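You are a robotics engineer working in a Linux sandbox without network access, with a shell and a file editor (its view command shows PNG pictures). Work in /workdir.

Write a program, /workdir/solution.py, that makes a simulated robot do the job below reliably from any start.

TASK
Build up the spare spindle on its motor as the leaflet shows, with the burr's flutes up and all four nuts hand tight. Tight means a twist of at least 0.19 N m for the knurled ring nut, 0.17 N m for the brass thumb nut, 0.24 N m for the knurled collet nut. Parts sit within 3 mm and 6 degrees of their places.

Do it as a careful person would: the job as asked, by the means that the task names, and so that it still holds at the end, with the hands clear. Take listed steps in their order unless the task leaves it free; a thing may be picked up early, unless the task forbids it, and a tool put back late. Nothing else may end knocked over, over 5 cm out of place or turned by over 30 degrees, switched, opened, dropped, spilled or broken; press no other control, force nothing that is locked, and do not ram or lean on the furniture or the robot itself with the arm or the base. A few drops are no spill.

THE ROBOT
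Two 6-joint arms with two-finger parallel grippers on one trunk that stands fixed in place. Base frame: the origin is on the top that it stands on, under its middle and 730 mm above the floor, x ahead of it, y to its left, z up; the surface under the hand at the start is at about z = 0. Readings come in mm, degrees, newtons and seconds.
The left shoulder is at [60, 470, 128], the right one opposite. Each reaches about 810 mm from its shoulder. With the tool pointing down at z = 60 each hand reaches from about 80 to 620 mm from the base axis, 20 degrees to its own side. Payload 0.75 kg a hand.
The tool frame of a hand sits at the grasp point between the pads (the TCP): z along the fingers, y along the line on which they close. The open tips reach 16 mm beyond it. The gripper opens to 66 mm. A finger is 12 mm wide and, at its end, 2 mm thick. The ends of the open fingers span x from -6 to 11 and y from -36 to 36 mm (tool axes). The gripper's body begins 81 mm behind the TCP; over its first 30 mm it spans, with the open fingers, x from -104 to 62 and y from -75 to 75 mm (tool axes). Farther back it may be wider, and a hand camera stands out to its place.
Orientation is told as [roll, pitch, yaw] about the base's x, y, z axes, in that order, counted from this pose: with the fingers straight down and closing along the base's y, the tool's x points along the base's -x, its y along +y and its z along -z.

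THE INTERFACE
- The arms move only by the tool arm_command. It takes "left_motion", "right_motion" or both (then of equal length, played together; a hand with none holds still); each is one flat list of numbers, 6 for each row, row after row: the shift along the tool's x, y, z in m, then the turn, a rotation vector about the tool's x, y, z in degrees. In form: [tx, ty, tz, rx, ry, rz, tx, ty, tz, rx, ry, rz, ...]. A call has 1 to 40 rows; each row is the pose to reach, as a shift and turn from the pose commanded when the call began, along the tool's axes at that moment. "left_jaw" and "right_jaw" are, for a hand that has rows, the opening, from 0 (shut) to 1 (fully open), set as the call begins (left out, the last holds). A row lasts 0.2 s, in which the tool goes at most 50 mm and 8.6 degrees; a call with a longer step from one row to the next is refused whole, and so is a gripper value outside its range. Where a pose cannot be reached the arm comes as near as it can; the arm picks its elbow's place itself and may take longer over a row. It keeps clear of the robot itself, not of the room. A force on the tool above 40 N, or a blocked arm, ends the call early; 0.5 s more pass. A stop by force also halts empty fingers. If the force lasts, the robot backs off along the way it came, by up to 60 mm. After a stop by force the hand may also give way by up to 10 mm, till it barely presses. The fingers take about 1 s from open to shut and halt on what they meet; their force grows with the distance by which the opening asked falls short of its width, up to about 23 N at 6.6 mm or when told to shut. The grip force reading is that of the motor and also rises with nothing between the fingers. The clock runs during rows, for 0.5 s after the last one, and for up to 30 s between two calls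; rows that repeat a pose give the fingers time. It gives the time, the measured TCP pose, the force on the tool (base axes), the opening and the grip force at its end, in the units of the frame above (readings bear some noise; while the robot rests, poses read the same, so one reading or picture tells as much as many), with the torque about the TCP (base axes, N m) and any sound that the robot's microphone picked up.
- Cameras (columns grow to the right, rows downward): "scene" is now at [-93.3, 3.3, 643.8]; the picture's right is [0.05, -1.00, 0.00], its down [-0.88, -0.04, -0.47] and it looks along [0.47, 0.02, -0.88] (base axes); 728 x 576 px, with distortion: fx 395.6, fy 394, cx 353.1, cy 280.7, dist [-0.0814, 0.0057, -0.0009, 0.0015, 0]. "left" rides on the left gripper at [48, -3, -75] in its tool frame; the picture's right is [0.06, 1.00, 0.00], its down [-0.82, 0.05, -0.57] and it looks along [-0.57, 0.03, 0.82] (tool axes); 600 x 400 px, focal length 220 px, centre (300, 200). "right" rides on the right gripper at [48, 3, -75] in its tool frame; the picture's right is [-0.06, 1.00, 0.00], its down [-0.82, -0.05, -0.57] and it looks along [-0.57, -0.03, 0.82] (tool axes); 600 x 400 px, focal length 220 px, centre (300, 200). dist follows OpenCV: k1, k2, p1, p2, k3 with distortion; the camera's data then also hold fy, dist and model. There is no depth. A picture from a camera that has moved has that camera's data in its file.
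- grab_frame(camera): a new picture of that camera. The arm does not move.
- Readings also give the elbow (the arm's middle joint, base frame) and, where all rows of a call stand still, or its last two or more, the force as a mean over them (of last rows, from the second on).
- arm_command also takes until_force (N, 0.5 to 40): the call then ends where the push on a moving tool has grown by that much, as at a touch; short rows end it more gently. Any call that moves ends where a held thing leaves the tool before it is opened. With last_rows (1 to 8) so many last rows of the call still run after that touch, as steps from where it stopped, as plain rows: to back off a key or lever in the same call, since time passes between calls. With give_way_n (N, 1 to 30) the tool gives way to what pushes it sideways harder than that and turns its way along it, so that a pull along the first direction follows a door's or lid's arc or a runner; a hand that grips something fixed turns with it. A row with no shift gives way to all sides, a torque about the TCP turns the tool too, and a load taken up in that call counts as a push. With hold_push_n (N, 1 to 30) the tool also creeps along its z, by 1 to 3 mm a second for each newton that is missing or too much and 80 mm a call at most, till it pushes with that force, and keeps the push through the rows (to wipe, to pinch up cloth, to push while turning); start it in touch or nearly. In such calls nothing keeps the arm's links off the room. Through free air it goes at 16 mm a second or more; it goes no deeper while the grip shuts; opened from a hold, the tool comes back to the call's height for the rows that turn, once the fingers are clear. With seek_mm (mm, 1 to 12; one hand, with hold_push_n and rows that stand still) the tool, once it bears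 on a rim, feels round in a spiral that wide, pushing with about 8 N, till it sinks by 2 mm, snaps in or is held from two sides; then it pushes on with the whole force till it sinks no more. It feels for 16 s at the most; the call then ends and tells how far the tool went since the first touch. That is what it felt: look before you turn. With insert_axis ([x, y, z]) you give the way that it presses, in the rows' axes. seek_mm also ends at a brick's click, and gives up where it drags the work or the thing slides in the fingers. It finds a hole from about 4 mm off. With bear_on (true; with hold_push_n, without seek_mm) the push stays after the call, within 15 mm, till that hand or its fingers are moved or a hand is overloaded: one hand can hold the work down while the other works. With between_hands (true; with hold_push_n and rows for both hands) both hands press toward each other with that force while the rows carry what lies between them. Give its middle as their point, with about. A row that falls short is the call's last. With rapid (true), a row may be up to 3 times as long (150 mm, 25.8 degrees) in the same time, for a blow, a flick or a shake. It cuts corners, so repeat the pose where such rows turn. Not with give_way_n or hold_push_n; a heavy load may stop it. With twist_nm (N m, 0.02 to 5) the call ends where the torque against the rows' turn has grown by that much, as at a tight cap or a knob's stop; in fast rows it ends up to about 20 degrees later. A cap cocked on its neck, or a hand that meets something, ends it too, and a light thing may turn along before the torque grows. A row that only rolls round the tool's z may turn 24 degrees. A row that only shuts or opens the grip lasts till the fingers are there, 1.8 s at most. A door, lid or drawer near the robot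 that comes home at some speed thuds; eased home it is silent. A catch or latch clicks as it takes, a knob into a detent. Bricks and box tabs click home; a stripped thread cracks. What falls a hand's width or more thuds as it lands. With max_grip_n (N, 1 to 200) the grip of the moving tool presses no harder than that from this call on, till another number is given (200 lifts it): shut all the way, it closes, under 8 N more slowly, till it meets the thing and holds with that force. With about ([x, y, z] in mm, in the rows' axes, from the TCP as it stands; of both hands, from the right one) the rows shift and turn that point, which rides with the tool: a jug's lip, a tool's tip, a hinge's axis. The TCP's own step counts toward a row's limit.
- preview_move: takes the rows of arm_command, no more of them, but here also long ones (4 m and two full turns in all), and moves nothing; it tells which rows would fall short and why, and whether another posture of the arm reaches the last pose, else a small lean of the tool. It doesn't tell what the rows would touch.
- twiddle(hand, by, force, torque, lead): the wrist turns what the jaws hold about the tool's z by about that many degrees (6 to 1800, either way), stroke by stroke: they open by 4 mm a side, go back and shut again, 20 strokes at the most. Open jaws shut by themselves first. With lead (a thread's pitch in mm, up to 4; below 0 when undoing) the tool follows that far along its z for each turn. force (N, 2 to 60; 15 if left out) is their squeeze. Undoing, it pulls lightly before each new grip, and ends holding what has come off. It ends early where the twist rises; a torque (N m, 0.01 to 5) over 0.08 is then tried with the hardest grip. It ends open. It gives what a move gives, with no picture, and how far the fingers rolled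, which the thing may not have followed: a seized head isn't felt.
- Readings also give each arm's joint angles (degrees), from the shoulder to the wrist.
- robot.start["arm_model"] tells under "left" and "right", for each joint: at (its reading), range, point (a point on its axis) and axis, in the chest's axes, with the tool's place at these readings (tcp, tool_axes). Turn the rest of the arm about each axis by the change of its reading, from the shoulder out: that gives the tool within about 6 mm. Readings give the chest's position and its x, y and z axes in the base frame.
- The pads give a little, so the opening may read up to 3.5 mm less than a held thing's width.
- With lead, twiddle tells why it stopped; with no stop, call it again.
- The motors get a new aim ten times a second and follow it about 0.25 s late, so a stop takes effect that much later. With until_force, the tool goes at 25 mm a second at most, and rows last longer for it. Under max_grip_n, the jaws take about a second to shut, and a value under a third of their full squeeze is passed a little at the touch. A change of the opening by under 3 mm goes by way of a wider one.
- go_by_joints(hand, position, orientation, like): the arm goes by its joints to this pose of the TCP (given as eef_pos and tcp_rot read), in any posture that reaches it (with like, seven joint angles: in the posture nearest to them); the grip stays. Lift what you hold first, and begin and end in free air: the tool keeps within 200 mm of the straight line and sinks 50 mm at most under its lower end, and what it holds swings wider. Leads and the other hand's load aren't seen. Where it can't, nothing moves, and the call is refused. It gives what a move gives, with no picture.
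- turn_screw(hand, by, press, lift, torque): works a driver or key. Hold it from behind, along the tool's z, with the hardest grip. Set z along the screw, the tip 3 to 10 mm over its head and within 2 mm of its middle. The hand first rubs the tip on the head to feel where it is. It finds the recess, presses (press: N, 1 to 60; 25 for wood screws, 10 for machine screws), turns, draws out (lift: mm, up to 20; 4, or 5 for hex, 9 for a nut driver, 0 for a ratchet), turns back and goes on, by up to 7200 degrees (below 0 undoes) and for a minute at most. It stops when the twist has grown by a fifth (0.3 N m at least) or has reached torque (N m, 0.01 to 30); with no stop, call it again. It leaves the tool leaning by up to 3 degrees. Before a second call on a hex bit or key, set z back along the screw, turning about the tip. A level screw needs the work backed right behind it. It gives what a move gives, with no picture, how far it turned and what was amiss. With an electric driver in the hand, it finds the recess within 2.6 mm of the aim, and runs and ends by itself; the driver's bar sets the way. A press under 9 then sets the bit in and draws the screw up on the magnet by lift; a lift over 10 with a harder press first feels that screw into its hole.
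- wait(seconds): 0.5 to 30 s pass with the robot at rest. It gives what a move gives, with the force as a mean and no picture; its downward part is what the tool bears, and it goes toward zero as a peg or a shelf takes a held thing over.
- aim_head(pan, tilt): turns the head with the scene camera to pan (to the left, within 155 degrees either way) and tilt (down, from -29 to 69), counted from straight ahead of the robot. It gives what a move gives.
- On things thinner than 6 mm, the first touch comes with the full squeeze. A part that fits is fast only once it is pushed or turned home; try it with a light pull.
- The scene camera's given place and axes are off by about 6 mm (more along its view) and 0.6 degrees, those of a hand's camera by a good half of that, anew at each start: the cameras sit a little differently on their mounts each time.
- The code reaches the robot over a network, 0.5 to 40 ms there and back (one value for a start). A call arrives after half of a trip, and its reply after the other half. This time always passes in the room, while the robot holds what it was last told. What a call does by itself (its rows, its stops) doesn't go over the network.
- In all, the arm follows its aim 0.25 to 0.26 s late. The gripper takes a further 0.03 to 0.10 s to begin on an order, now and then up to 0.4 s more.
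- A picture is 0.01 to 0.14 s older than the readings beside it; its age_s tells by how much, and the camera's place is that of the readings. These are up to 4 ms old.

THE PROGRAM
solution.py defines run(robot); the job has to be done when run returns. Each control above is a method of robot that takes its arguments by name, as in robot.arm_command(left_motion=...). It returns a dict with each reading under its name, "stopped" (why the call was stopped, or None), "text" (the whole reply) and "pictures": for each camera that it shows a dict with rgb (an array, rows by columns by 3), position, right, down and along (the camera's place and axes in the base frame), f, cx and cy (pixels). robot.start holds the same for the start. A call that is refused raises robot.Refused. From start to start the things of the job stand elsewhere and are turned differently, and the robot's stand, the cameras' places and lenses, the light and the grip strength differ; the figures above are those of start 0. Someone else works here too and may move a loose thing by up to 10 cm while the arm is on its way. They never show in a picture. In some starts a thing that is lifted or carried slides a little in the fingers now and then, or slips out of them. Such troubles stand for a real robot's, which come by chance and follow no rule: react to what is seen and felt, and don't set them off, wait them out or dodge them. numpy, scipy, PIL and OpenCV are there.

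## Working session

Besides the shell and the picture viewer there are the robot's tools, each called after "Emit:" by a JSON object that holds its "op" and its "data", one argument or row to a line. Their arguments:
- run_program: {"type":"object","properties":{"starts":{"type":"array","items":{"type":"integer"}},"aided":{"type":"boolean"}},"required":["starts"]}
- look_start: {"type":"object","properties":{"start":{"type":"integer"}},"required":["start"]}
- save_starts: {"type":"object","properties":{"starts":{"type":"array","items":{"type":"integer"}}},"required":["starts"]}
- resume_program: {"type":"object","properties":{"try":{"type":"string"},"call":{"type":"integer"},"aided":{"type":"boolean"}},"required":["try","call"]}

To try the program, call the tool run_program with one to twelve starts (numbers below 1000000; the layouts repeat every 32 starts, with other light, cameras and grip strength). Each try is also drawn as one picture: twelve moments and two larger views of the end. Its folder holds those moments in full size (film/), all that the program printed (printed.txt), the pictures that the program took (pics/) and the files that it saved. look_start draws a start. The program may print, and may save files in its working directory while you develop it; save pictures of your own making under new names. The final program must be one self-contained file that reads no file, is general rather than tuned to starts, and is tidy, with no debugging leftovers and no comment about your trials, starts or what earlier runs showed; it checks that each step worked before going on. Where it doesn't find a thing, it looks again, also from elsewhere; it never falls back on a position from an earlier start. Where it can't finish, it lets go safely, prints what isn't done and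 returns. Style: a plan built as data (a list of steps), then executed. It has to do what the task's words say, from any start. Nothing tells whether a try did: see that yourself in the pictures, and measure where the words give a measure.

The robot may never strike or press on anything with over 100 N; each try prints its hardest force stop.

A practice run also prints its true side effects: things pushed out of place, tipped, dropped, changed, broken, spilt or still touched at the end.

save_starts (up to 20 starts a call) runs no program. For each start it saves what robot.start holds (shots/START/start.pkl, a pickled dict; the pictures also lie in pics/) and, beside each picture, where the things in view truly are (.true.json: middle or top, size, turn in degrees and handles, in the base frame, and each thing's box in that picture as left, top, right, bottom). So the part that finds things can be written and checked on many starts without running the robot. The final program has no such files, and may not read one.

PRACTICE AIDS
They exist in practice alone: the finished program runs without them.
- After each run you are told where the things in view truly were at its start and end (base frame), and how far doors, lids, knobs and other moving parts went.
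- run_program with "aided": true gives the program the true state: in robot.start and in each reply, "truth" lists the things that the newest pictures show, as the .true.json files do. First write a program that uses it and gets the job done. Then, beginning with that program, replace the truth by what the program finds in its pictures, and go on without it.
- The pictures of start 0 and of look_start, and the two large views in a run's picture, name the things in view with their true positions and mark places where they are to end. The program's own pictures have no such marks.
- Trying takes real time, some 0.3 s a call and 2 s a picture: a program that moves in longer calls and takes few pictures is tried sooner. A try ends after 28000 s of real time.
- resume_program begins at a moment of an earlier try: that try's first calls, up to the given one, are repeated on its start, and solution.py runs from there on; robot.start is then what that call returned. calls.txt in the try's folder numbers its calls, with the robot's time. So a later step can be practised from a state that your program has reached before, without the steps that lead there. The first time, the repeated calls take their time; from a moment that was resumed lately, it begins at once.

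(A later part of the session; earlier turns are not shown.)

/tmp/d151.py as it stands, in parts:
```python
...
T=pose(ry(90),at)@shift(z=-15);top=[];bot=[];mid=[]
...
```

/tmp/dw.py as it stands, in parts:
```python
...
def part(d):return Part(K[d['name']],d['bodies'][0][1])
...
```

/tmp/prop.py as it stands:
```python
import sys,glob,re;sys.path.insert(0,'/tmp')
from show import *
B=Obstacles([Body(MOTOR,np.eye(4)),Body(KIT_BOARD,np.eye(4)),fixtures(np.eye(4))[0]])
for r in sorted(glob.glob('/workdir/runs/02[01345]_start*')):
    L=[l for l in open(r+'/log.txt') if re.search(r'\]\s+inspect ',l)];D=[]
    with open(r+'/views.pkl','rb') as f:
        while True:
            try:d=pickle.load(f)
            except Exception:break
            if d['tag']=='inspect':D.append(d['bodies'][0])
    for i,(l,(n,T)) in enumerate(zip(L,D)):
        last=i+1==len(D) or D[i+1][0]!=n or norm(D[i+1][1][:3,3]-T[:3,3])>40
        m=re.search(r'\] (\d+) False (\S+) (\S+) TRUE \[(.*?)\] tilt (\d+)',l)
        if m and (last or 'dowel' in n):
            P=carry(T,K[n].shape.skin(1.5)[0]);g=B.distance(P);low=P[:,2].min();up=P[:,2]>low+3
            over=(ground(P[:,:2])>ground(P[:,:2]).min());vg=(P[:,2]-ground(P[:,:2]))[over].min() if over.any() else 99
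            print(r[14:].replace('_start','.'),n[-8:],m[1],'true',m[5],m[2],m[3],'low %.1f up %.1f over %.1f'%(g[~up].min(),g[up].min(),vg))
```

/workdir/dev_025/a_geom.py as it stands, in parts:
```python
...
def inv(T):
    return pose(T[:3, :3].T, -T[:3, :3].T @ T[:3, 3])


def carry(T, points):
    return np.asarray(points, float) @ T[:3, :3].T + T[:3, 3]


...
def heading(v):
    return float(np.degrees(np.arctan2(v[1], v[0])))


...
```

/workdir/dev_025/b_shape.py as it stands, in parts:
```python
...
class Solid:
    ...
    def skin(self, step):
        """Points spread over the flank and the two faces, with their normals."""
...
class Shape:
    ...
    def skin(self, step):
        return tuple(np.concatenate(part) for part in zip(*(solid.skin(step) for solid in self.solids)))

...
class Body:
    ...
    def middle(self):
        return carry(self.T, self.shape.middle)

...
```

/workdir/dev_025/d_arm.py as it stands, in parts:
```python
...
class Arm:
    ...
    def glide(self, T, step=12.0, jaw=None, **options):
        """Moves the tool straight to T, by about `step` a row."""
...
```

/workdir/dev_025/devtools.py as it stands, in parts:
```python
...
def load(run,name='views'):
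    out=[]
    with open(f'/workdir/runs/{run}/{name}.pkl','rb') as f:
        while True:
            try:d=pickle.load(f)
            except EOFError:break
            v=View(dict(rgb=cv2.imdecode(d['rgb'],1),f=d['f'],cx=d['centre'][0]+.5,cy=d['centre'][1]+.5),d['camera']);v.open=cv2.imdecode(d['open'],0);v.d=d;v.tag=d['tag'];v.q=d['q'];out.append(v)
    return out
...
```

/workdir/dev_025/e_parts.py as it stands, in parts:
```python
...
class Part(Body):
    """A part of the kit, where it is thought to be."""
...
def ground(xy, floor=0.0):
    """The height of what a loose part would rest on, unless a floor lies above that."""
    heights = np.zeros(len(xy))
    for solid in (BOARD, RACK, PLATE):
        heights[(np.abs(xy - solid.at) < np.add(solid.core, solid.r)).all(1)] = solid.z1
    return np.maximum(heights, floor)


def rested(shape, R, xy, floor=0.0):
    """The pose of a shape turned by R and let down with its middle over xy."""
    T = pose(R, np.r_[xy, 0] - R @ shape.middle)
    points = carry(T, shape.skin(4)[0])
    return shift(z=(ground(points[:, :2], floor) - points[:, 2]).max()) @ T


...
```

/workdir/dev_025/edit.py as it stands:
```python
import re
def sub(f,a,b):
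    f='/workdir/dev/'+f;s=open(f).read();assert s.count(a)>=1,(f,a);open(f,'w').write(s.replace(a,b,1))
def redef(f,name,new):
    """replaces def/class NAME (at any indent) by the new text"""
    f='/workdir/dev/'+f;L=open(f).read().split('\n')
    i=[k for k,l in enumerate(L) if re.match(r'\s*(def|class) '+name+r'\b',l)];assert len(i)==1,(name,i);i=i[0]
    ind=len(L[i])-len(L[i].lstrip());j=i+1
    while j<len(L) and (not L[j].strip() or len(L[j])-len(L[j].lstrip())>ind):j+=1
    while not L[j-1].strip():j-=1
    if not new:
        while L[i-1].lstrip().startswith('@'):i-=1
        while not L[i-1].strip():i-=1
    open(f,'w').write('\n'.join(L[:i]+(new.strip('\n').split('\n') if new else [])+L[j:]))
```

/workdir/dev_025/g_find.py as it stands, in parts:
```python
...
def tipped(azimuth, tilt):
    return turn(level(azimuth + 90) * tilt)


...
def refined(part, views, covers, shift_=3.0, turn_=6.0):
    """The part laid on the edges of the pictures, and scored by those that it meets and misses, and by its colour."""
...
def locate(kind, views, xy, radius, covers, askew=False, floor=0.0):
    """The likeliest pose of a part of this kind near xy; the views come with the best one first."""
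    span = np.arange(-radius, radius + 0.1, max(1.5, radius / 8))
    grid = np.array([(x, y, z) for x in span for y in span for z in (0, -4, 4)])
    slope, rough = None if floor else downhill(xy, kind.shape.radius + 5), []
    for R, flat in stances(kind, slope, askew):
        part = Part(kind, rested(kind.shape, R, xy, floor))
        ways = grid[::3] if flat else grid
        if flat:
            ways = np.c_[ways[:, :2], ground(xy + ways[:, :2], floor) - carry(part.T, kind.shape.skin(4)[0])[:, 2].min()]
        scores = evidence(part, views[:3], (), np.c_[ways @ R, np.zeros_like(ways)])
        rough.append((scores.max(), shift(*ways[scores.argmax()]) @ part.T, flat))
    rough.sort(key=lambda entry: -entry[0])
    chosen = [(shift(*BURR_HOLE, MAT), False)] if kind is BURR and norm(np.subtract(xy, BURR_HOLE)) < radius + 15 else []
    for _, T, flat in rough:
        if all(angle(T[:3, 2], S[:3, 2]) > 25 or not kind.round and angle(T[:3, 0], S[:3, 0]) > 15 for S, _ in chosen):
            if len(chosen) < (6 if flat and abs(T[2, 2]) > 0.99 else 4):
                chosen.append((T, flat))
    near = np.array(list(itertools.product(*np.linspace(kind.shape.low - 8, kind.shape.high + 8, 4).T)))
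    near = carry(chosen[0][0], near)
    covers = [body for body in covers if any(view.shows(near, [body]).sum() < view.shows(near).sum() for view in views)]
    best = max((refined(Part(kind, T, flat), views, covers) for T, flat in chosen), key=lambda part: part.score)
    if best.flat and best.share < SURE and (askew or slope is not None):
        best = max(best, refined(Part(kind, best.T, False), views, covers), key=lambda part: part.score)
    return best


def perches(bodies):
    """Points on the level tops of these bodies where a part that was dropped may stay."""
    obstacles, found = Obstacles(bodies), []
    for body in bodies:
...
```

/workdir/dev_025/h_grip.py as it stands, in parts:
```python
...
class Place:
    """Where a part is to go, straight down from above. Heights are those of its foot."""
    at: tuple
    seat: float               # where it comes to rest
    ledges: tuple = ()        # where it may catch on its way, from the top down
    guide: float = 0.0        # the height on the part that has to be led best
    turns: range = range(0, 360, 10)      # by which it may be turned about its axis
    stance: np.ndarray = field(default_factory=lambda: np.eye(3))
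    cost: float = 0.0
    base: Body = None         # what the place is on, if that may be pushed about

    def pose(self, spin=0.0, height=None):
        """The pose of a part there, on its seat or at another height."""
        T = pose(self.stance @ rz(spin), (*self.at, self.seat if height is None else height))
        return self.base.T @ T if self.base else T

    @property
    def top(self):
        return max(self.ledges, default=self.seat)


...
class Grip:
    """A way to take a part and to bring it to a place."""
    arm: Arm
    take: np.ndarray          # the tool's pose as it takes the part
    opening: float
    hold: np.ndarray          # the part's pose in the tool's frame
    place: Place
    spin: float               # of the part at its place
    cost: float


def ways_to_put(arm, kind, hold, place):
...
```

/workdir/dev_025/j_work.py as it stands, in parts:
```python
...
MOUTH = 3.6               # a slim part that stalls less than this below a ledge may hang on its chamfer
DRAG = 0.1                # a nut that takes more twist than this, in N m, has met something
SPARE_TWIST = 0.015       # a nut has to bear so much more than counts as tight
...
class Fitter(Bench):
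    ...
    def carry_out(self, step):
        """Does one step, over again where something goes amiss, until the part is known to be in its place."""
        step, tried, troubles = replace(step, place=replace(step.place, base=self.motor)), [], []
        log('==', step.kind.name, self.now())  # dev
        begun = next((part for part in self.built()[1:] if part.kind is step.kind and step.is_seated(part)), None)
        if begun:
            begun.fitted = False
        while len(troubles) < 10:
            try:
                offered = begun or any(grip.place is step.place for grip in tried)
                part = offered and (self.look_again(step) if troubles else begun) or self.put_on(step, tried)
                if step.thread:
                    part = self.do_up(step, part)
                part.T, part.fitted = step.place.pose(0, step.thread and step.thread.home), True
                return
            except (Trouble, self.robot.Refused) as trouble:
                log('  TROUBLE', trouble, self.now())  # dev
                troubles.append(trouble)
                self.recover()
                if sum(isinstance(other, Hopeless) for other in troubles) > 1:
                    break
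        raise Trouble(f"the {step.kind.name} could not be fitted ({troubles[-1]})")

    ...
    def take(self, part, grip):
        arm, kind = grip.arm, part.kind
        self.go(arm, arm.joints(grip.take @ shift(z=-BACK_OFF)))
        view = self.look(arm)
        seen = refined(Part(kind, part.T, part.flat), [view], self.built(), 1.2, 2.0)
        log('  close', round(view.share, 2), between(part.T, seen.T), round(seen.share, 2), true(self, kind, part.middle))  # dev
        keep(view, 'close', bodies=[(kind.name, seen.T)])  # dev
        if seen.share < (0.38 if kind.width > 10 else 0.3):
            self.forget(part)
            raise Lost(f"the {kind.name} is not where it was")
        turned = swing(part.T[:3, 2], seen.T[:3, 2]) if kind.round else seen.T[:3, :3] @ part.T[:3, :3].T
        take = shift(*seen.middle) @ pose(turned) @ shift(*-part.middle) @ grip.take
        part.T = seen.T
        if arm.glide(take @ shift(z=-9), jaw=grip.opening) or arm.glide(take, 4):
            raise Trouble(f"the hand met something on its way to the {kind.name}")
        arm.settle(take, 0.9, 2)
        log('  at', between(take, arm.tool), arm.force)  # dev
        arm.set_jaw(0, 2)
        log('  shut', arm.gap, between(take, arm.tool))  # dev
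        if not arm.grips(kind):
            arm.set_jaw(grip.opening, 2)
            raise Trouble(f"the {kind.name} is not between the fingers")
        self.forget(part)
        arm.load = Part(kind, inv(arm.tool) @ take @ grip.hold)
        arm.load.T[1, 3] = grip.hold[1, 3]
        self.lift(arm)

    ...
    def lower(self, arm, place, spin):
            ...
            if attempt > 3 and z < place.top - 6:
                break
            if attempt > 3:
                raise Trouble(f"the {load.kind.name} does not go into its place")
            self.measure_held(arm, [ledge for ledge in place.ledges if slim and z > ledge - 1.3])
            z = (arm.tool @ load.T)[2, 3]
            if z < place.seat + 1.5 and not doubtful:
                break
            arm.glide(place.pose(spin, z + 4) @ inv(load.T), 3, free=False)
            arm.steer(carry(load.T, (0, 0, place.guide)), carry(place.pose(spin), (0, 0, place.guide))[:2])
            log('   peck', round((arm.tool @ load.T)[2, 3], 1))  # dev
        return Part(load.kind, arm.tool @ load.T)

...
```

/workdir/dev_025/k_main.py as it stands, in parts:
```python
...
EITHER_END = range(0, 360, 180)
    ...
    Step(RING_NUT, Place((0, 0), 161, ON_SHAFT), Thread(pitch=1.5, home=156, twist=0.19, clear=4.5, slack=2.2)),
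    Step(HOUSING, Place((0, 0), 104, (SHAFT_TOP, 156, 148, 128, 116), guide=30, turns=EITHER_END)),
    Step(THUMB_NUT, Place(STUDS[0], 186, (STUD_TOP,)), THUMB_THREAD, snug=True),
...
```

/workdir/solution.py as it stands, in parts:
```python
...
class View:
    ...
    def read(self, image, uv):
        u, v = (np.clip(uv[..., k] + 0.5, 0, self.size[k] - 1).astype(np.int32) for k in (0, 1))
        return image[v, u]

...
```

```bash
cd /workdir; export OPENBLAS_NUM_THREADS=1; timeout 300 python /tmp/prop.py 2>&1 | grep -v ' 0 true' | awk '$0~/dowel|burr/' | head -70; cat /tmp/d151.py; cat /tmp/show.py
```

```text
020.107 el dowel 51 true 0 0.9 22 low -2.8 up 0.2 over -2.8
020.107 el dowel 51 true 0 0.64 20 low -3.8 up -0.8 over -3.8
020.107 el dowel 14 true 0 0.44 8 low -2.1 up -4.0 over 99.0
020.108 ing burr 1 true 0 0.83 53 low -2.2 up -5.6 over 99.0
020.113 ing burr 1 true 0 0.84 55 low -2.6 up -5.5 over 99.0
020.117 ing burr 1 true 0 0.8 48 low -2.9 up -5.9 over 99.0
020.120 el dowel 80 true 90 0.73 20 low 1.2 up 4.0 over 99.0
020.120 ing burr 1 true 0 0.78 50 low -2.4 up -5.4 over 99.0
020.122 el dowel 61 true 90 0.64 20 low 0.7 up 3.7 over 99.0
020.122 el dowel 72 true 90 0.51 22 low 0.4 up 3.6 over 99.0
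020.122 el dowel 68 true 90 0.5 18 low -4.8 up -1.8 over 99.0
020.16 el dowel 30 true 27 0.77 39 low 0.8 up 2.2 over 4.4
020.16 ing burr 1 true 0 0.79 49 low -2.4 up -5.4 over 99.0
020.20 ing burr 1 true 0 0.83 56 low -2.4 up -5.4 over 99.0
020.23 el dowel 73 true 90 0.75 21 low -0.8 up 2.3 over 99.0
020.23 el dowel 77 true 90 0.6 21 low -0.7 up 2.3 over 99.0
020.23 el dowel 54 true 180 0.59 7 low -4.2 up -1.1 over 99.0
020.23 el dowel 35 true 180 0.38 3 low 5.8 up 6.9 over 99.0
020.23 el dowel 34 true 180 0.37 3 low 5.1 up 6.4 over 99.0
020.23 el dowel 50 true 180 0.48 3 low 3.0 up 6.0 over 99.0
020.23 el dowel 45 true 180 0.32 -2 low -5.5 up -2.4 over 99.0
020.23 ing burr 1 true 0 0.72 44 low -2.4 up -5.4 over 99.0
020.28 ing burr 1 true 0 0.83 56 low -3.6 up -5.7 over 99.0
020.8 el dowel 68 true 0 0.64 8 low 1.7 up 4.7 over 1.7
020.8 el dowel 59 true 0 0.67 17 low -3.6 up -0.5 over -3.6
021.122 el dowel 30 true 90 0.36 1 low 10.2 up 13.3 over 99.0
021.122 el dowel 31 true 0 0.5 7 low -4.1 up -2.4 over 99.0
021.28 ing burr 1 true 0 0.82 56 low -2.5 up -5.4 over 99.0
021.35 ing burr 1 true 0 0.83 57 low -2.2 up -5.6 over 99.0
021.38 el dowel 39 true 0 0.92 27 low -4.5 up -1.5 over 99.0
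021.39 el dowel 38 true 0 0.94 33 low 0.2 up 3.3 over 0.2
021.47 ing burr 1 true 0 0.83 57 low -2.5 up -5.5 over 99.0
021.54 el dowel 9 true 0 0.87 26 low 3.0 up 2.4 over 17.7
021.54 ing burr 1 true 0 0.83 57 low -2.5 up -5.5 over 99.0
021.57 ing burr 1 true 0 0.75 47 low -2.4 up -5.4 over 99.0
021.63 ing burr 1 true 0 0.85 60 low -2.7 up -5.7 over 99.0
021.8 ing burr 1 true 0 0.84 54 low -2.6 up -5.6 over 99.0
021.8 ing burr 1 true 0 0.79 51 low -2.7 up -5.6 over 99.0
023.100 el dowel 34 true 0 0.69 17 low 2.9 up 4.3 over 3.6
023.33 ing burr 1 true 0 0.84 59 low -2.3 up -5.5 over 99.0
023.46 el dowel 71 true 90 0.85 27 low 0.3 up 3.0 over 99.0
023.46 el dowel 76 true 90 0.5 41 low -0.5 up 2.6 over 99.0
023.46 el dowel 50 true 0 0.93 32 low -1.0 up 1.3 over -1.8
023.46 ing burr 1 true 0 0.79 49 low -3.2 up -6.1 over 99.0
023.51 ing burr 1 true 0 0.74 44 low -2.2 up -5.6 over 99.0
023.74 ing burr 1 true 0 0.82 55 low -2.5 up -5.5 over 99.0
023.96 ing burr 1 true 0 0.82 55 low -2.4 up -5.4 over 99.0
023.98 ing burr 1 true 0 0.85 60 low -2.4 up -5.4 over 99.0
024.100 el dowel 48 true 0 0.84 22 low 1.9 up 3.2 over 3.6
024.140 ing burr 1 true 0 0.87 61 low -2.6 up -5.6 over 99.0
024.144 el dowel 15 true 27 0.74 20 low 2.1 up 1.8 over 8.8
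024.144 el dowel 27 true 27 0.7 37 low -0.1 up 1.6 over 3.8
024.144 ing burr 1 true 0 0.78 49 low -2.4 up -5.4 over 99.0
024.146 ing burr 1 true 0 0.82 58 low -2.4 up -5.4 over 99.0
024.148 ing burr 1 true 0 0.82 59 low -2.4 up -5.4 over 99.0
024.151 el dowel 75 true 90 0.8 26 low 3.8 up -0.5 over -0.8
024.151 el dowel 73 true 90 0.67 39 low -0.1 up 2.3 over 99.0
024.151 el dowel 72 true 90 0.84 30 low -0.0 up 2.5 over 99.0
024.151 el dowel 74 true 90 0.74 43 low -0.5 up 2.6 over 99.0
024.151 el dowel 71 true 90 0.77 27 low 2.7 up 0.6 over 99.0
024.151 el dowel 71 true 90 0.72 46 low -0.0 up 2.8 over 99.0
024.151 ing burr 1 true 0 0.84 59 low -2.4 up -5.4 over 99.0
024.152 el dowel 67 true 90 0.77 24 low -0.5 up 2.6 over 99.0
024.152 el dowel 68 true 90 0.69 18 low -2.8 up 0.3 over 99.0
024.152 ing burr 1 true 0 0.78 48 low -2.2 up -5.6 over 99.0
024.155 ing burr 1 true 0 0.84 56 low -2.7 up -5.7 over 99.0
024.157 ing burr 1 true 0 0.82 55 low -2.6 up -5.6 over 99.0
025.163 ing burr 1 true 0 0.81 54 low -2.7 up -5.7 over 99.0
025.174 el dowel 67 true 90 0.88 28 low 2.1 up 2.3 over 99.0
025.174 el dowel 72 true 90 0.76 36 low 1.3 up 1.9 over 99.0
import sys;sys.path.insert(0,'/tmp')
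from show import *
V=load('024_start151');at=np.array([161,-114,4.])
S=[v for v in V if 'bodies' in v.d and v.tag in('inspect','close') and norm(v.d['bodies'][0][1][:3,3]-at)<30][:6]
B=[Body(MOTOR,np.eye(4)),Body(KIT_BOARD,np.eye(4))]
T=pose(ry(90),at)@shift(z=-15);top=[];bot=[];mid=[]
for v in S:
    top.append(draw(v,[Part(DOWEL,v.d['bodies'][0][1])],at,40,3));mid.append(draw(v,[],at,40,3));bot.append(draw(v,[Part(DOWEL,T)],at,40,3))
grid(top+mid+bot,6)
for vs in (S[:2],S[3:5]):
    p=refined(Part(DOWEL,T.copy()),vs,B);print(p.middle,p.tilt,p.share,p.score)
    p=locate(DOWEL,vs,at[:2],8,B);print(p.middle,p.tilt,p.share,p.score,p.flat)
import sys;sys.path.insert(0,'/workdir/dev')
from devtools import *
K={k.name:k for k in KINDS}
def crops(run,sel,half=60,k=3):
    V=load(run);out=[]
    for i,v in enumerate(V):
        if 'bodies' in v.d and sel(i,v):
            n,T=v.d['bodies'][0];b=Part(K[n],T);im=draw(v,[b],b.middle,half,k);cv2.putText(im,f'{i} {v.tag}',(2,12),0,.45,(255,255,0));out.append(im)
    return out
def grid(ims,cols):
    ims=ims+[ims[0]*0]*(-len(ims)%cols);cv2.imwrite('/tmp/m.png',np.vstack([np.hstack(ims[i:i+cols]) for i in range(0,len(ims),cols)])[:,:,::-1])
```

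```bash
cd /workdir; export OPENBLAS_NUM_THREADS=1; timeout 300 python /tmp/d151.py; sed -n 1,224p dev/b_shape.py | grep -n "class Obstacles" -A45
```

```text
[ 161.12 -113.21    4.02] 89.99503007895191 0.7866666913032532 44.146398244140386
[ 161.3  -113.14    3.63] 89.984612096122 0.7432432174682617 40.15027587042915 True
[ 160.88 -111.83    4.08] 89.98594767068401 0.6228546500205994 29.61390276680288
[ 162.32 -113.04    7.25] 74.11010636366484 0.7011091113090515 40.20469742600609 False
200:class Obstacles:
201-    """The solids of some bodies, for asking how near things come to them."""
202-
203-    def __init__(self, bodies):
204-        pairs = [(body, solid) for body in bodies for solid in body.shape.solids]
205-        self.into = np.array([inv(body.T @ shift(*s.at, (s.z0 + s.z1) / 2))[:3] for body, s in pairs])
206-        self.sizes = np.array([(*s.core, (s.z1 - s.z0) / 2, max(s.r, s.r_top)) for _, s in pairs])
207-
208-    @staticmethod
209-    def outside(into, sizes, points):
210-        within = into[:, :, :3] @ np.swapaxes(points, -1, -2) + into[:, :, 3:]
211-        x, y, z = np.moveaxis(np.abs(within) - sizes[:, :3, None], 1, 0)
212-        side = np.sqrt(np.maximum(x, 0) ** 2 + np.maximum(y, 0) ** 2) + np.minimum(np.maximum(x, y), 0) - sizes[:, 3:]
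213-        return np.sqrt(np.maximum(side, 0) ** 2 + np.maximum(z, 0) ** 2) + np.minimum(np.maximum(side, z), 0)
214-
215-    def distance(self, points):
216-        """How far each point is from the nearest solid (negative inside)."""
217-        return self.outside(self.into, self.sizes, points).min(0)
218-
219-    def room(self, cloud, T, within=12.0):
220-        """How near a cloud at the pose T comes; more than `within` is not worked out."""
221-        into = self.into @ T
222-        rough = self.outside(into, self.sizes, cloud.middles)
223-        solids, bunches = np.nonzero(rough - cloud.radii < min(within, (rough + cloud.radii).min()))
224-        return self.outside(into[solids], self.sizes[solids], cloud.bunches[bunches]).min(initial=within)
```

View /tmp/m.png

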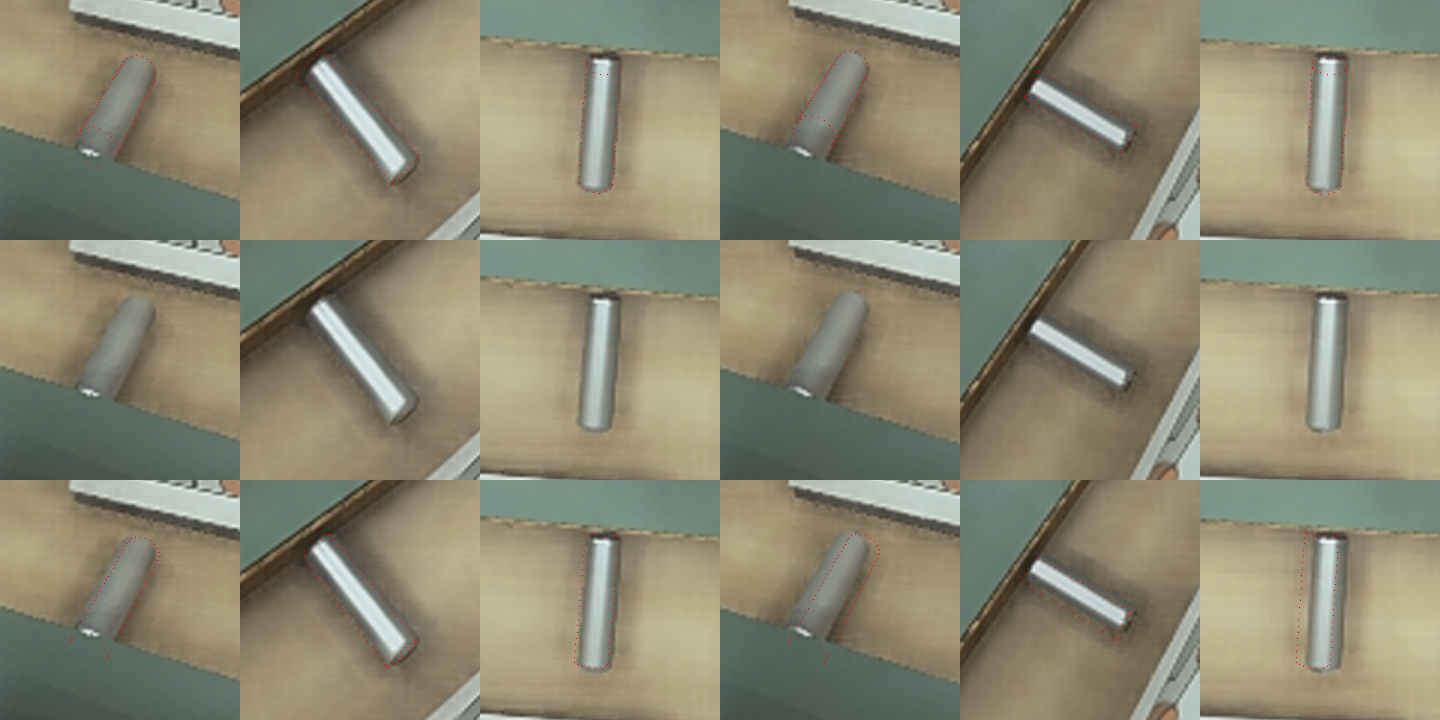

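```bash
cd /workdir; /tmp/L 025 188 | awk '/^== nose/{p=1} /^== brass/{p=0} p' | grep -v '^ *fits' | cut -c1-150 | awk '/down/{l=$0;next} {if(l)print l;l="";print}' | head -50
```

```text
== nose housing (609.6, 380)
 inspect nose housing [-204.88 169.82 28.94] 90 True 0.86 122 TRUE [-206. 170. 29.] tilt 90 yaw 104.0
 inspect nose housing [-204.93 169.89 28.89] 90 True 0.82 273 TRUE [-206. 170. 29.] tilt 90 yaw 104.0
 grip nose housing left 11.6 lean 60 [34.91 0. 29.2 ] to [0 0] 1 [-109. 1. 137. 40. 56. 26.] [ -83. 21. 96. 65. 69. -108.]
 close 0.93 [ 0.19 0.29 0.14 -0.08 -0.17 -0.75] 0.97 TRUE [-206. 170. 29.] tilt 90 yaw 104.0
 at [ 0.27 -0.26 0.74 0.15 0.22 -0.12] [-0.7, -0.5, 1.9]
 shut 57.5 [ 0.48 -0.24 1.35 0.16 0.22 -0.12]
 held foot [ -2.4 -0.24 226.6 ] mid [ -1.65 0.27 264.59] 1.4 TRUE [ -2. 0. 265.] tilt 2 yaw -96.0
 down -0.0 [ 1.1 -1. ] 124.1 [-0.7, 2.6, 5.9] 0.9
 held foot [ 0.92 -0.93 124.28] mid [ 0.41 -0.98 162.28] 0.8 TRUE [ 0. -1. 162.] tilt 1 yaw -96.0
 peck 124.4
 down -0.0 [ 0.86 -0.98] 124.0 [-1.2, 0.4, 4.2] 0.6
 held foot [ 0.61 -0.95 124.19] mid [ 0.27 -0.98 162.19] 0.5 TRUE [ 0. -1. 162.] tilt 0 yaw -96.0
 peck 124.9
 down 0.1 [ 0.93 -1.07] 124.1 [-1.0, -1.8, 6.0] 0.6
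 held foot [ 0.96 -0.8 124.35] mid [ 0.52 -0.86 162.35] 0.7 TRUE [ 0. -1. 162.] tilt 1 yaw -95.0
 peck 125.0
 down -0.1 [ 0.76 -1.01] 124.2 [-1.4, 1.7, 5.6] 0.5
 held foot [ 0.7 -0.95 124.28] mid [ 0.3 -1.02 162.28] 0.6 TRUE [ 0. -1. 162.] tilt 0 yaw -95.0
 peck 126.7
 down 0.1 [0.55 0.22] 104.2 [-1.3, -0.1, 4.6] 0.3
 sits 1.02 1.02 [ 0.18 0.2 104.35] 0.4
 TRUE [ 0. 0. 142.] tilt 0 yaw -90.0 (704.3, 457)
```

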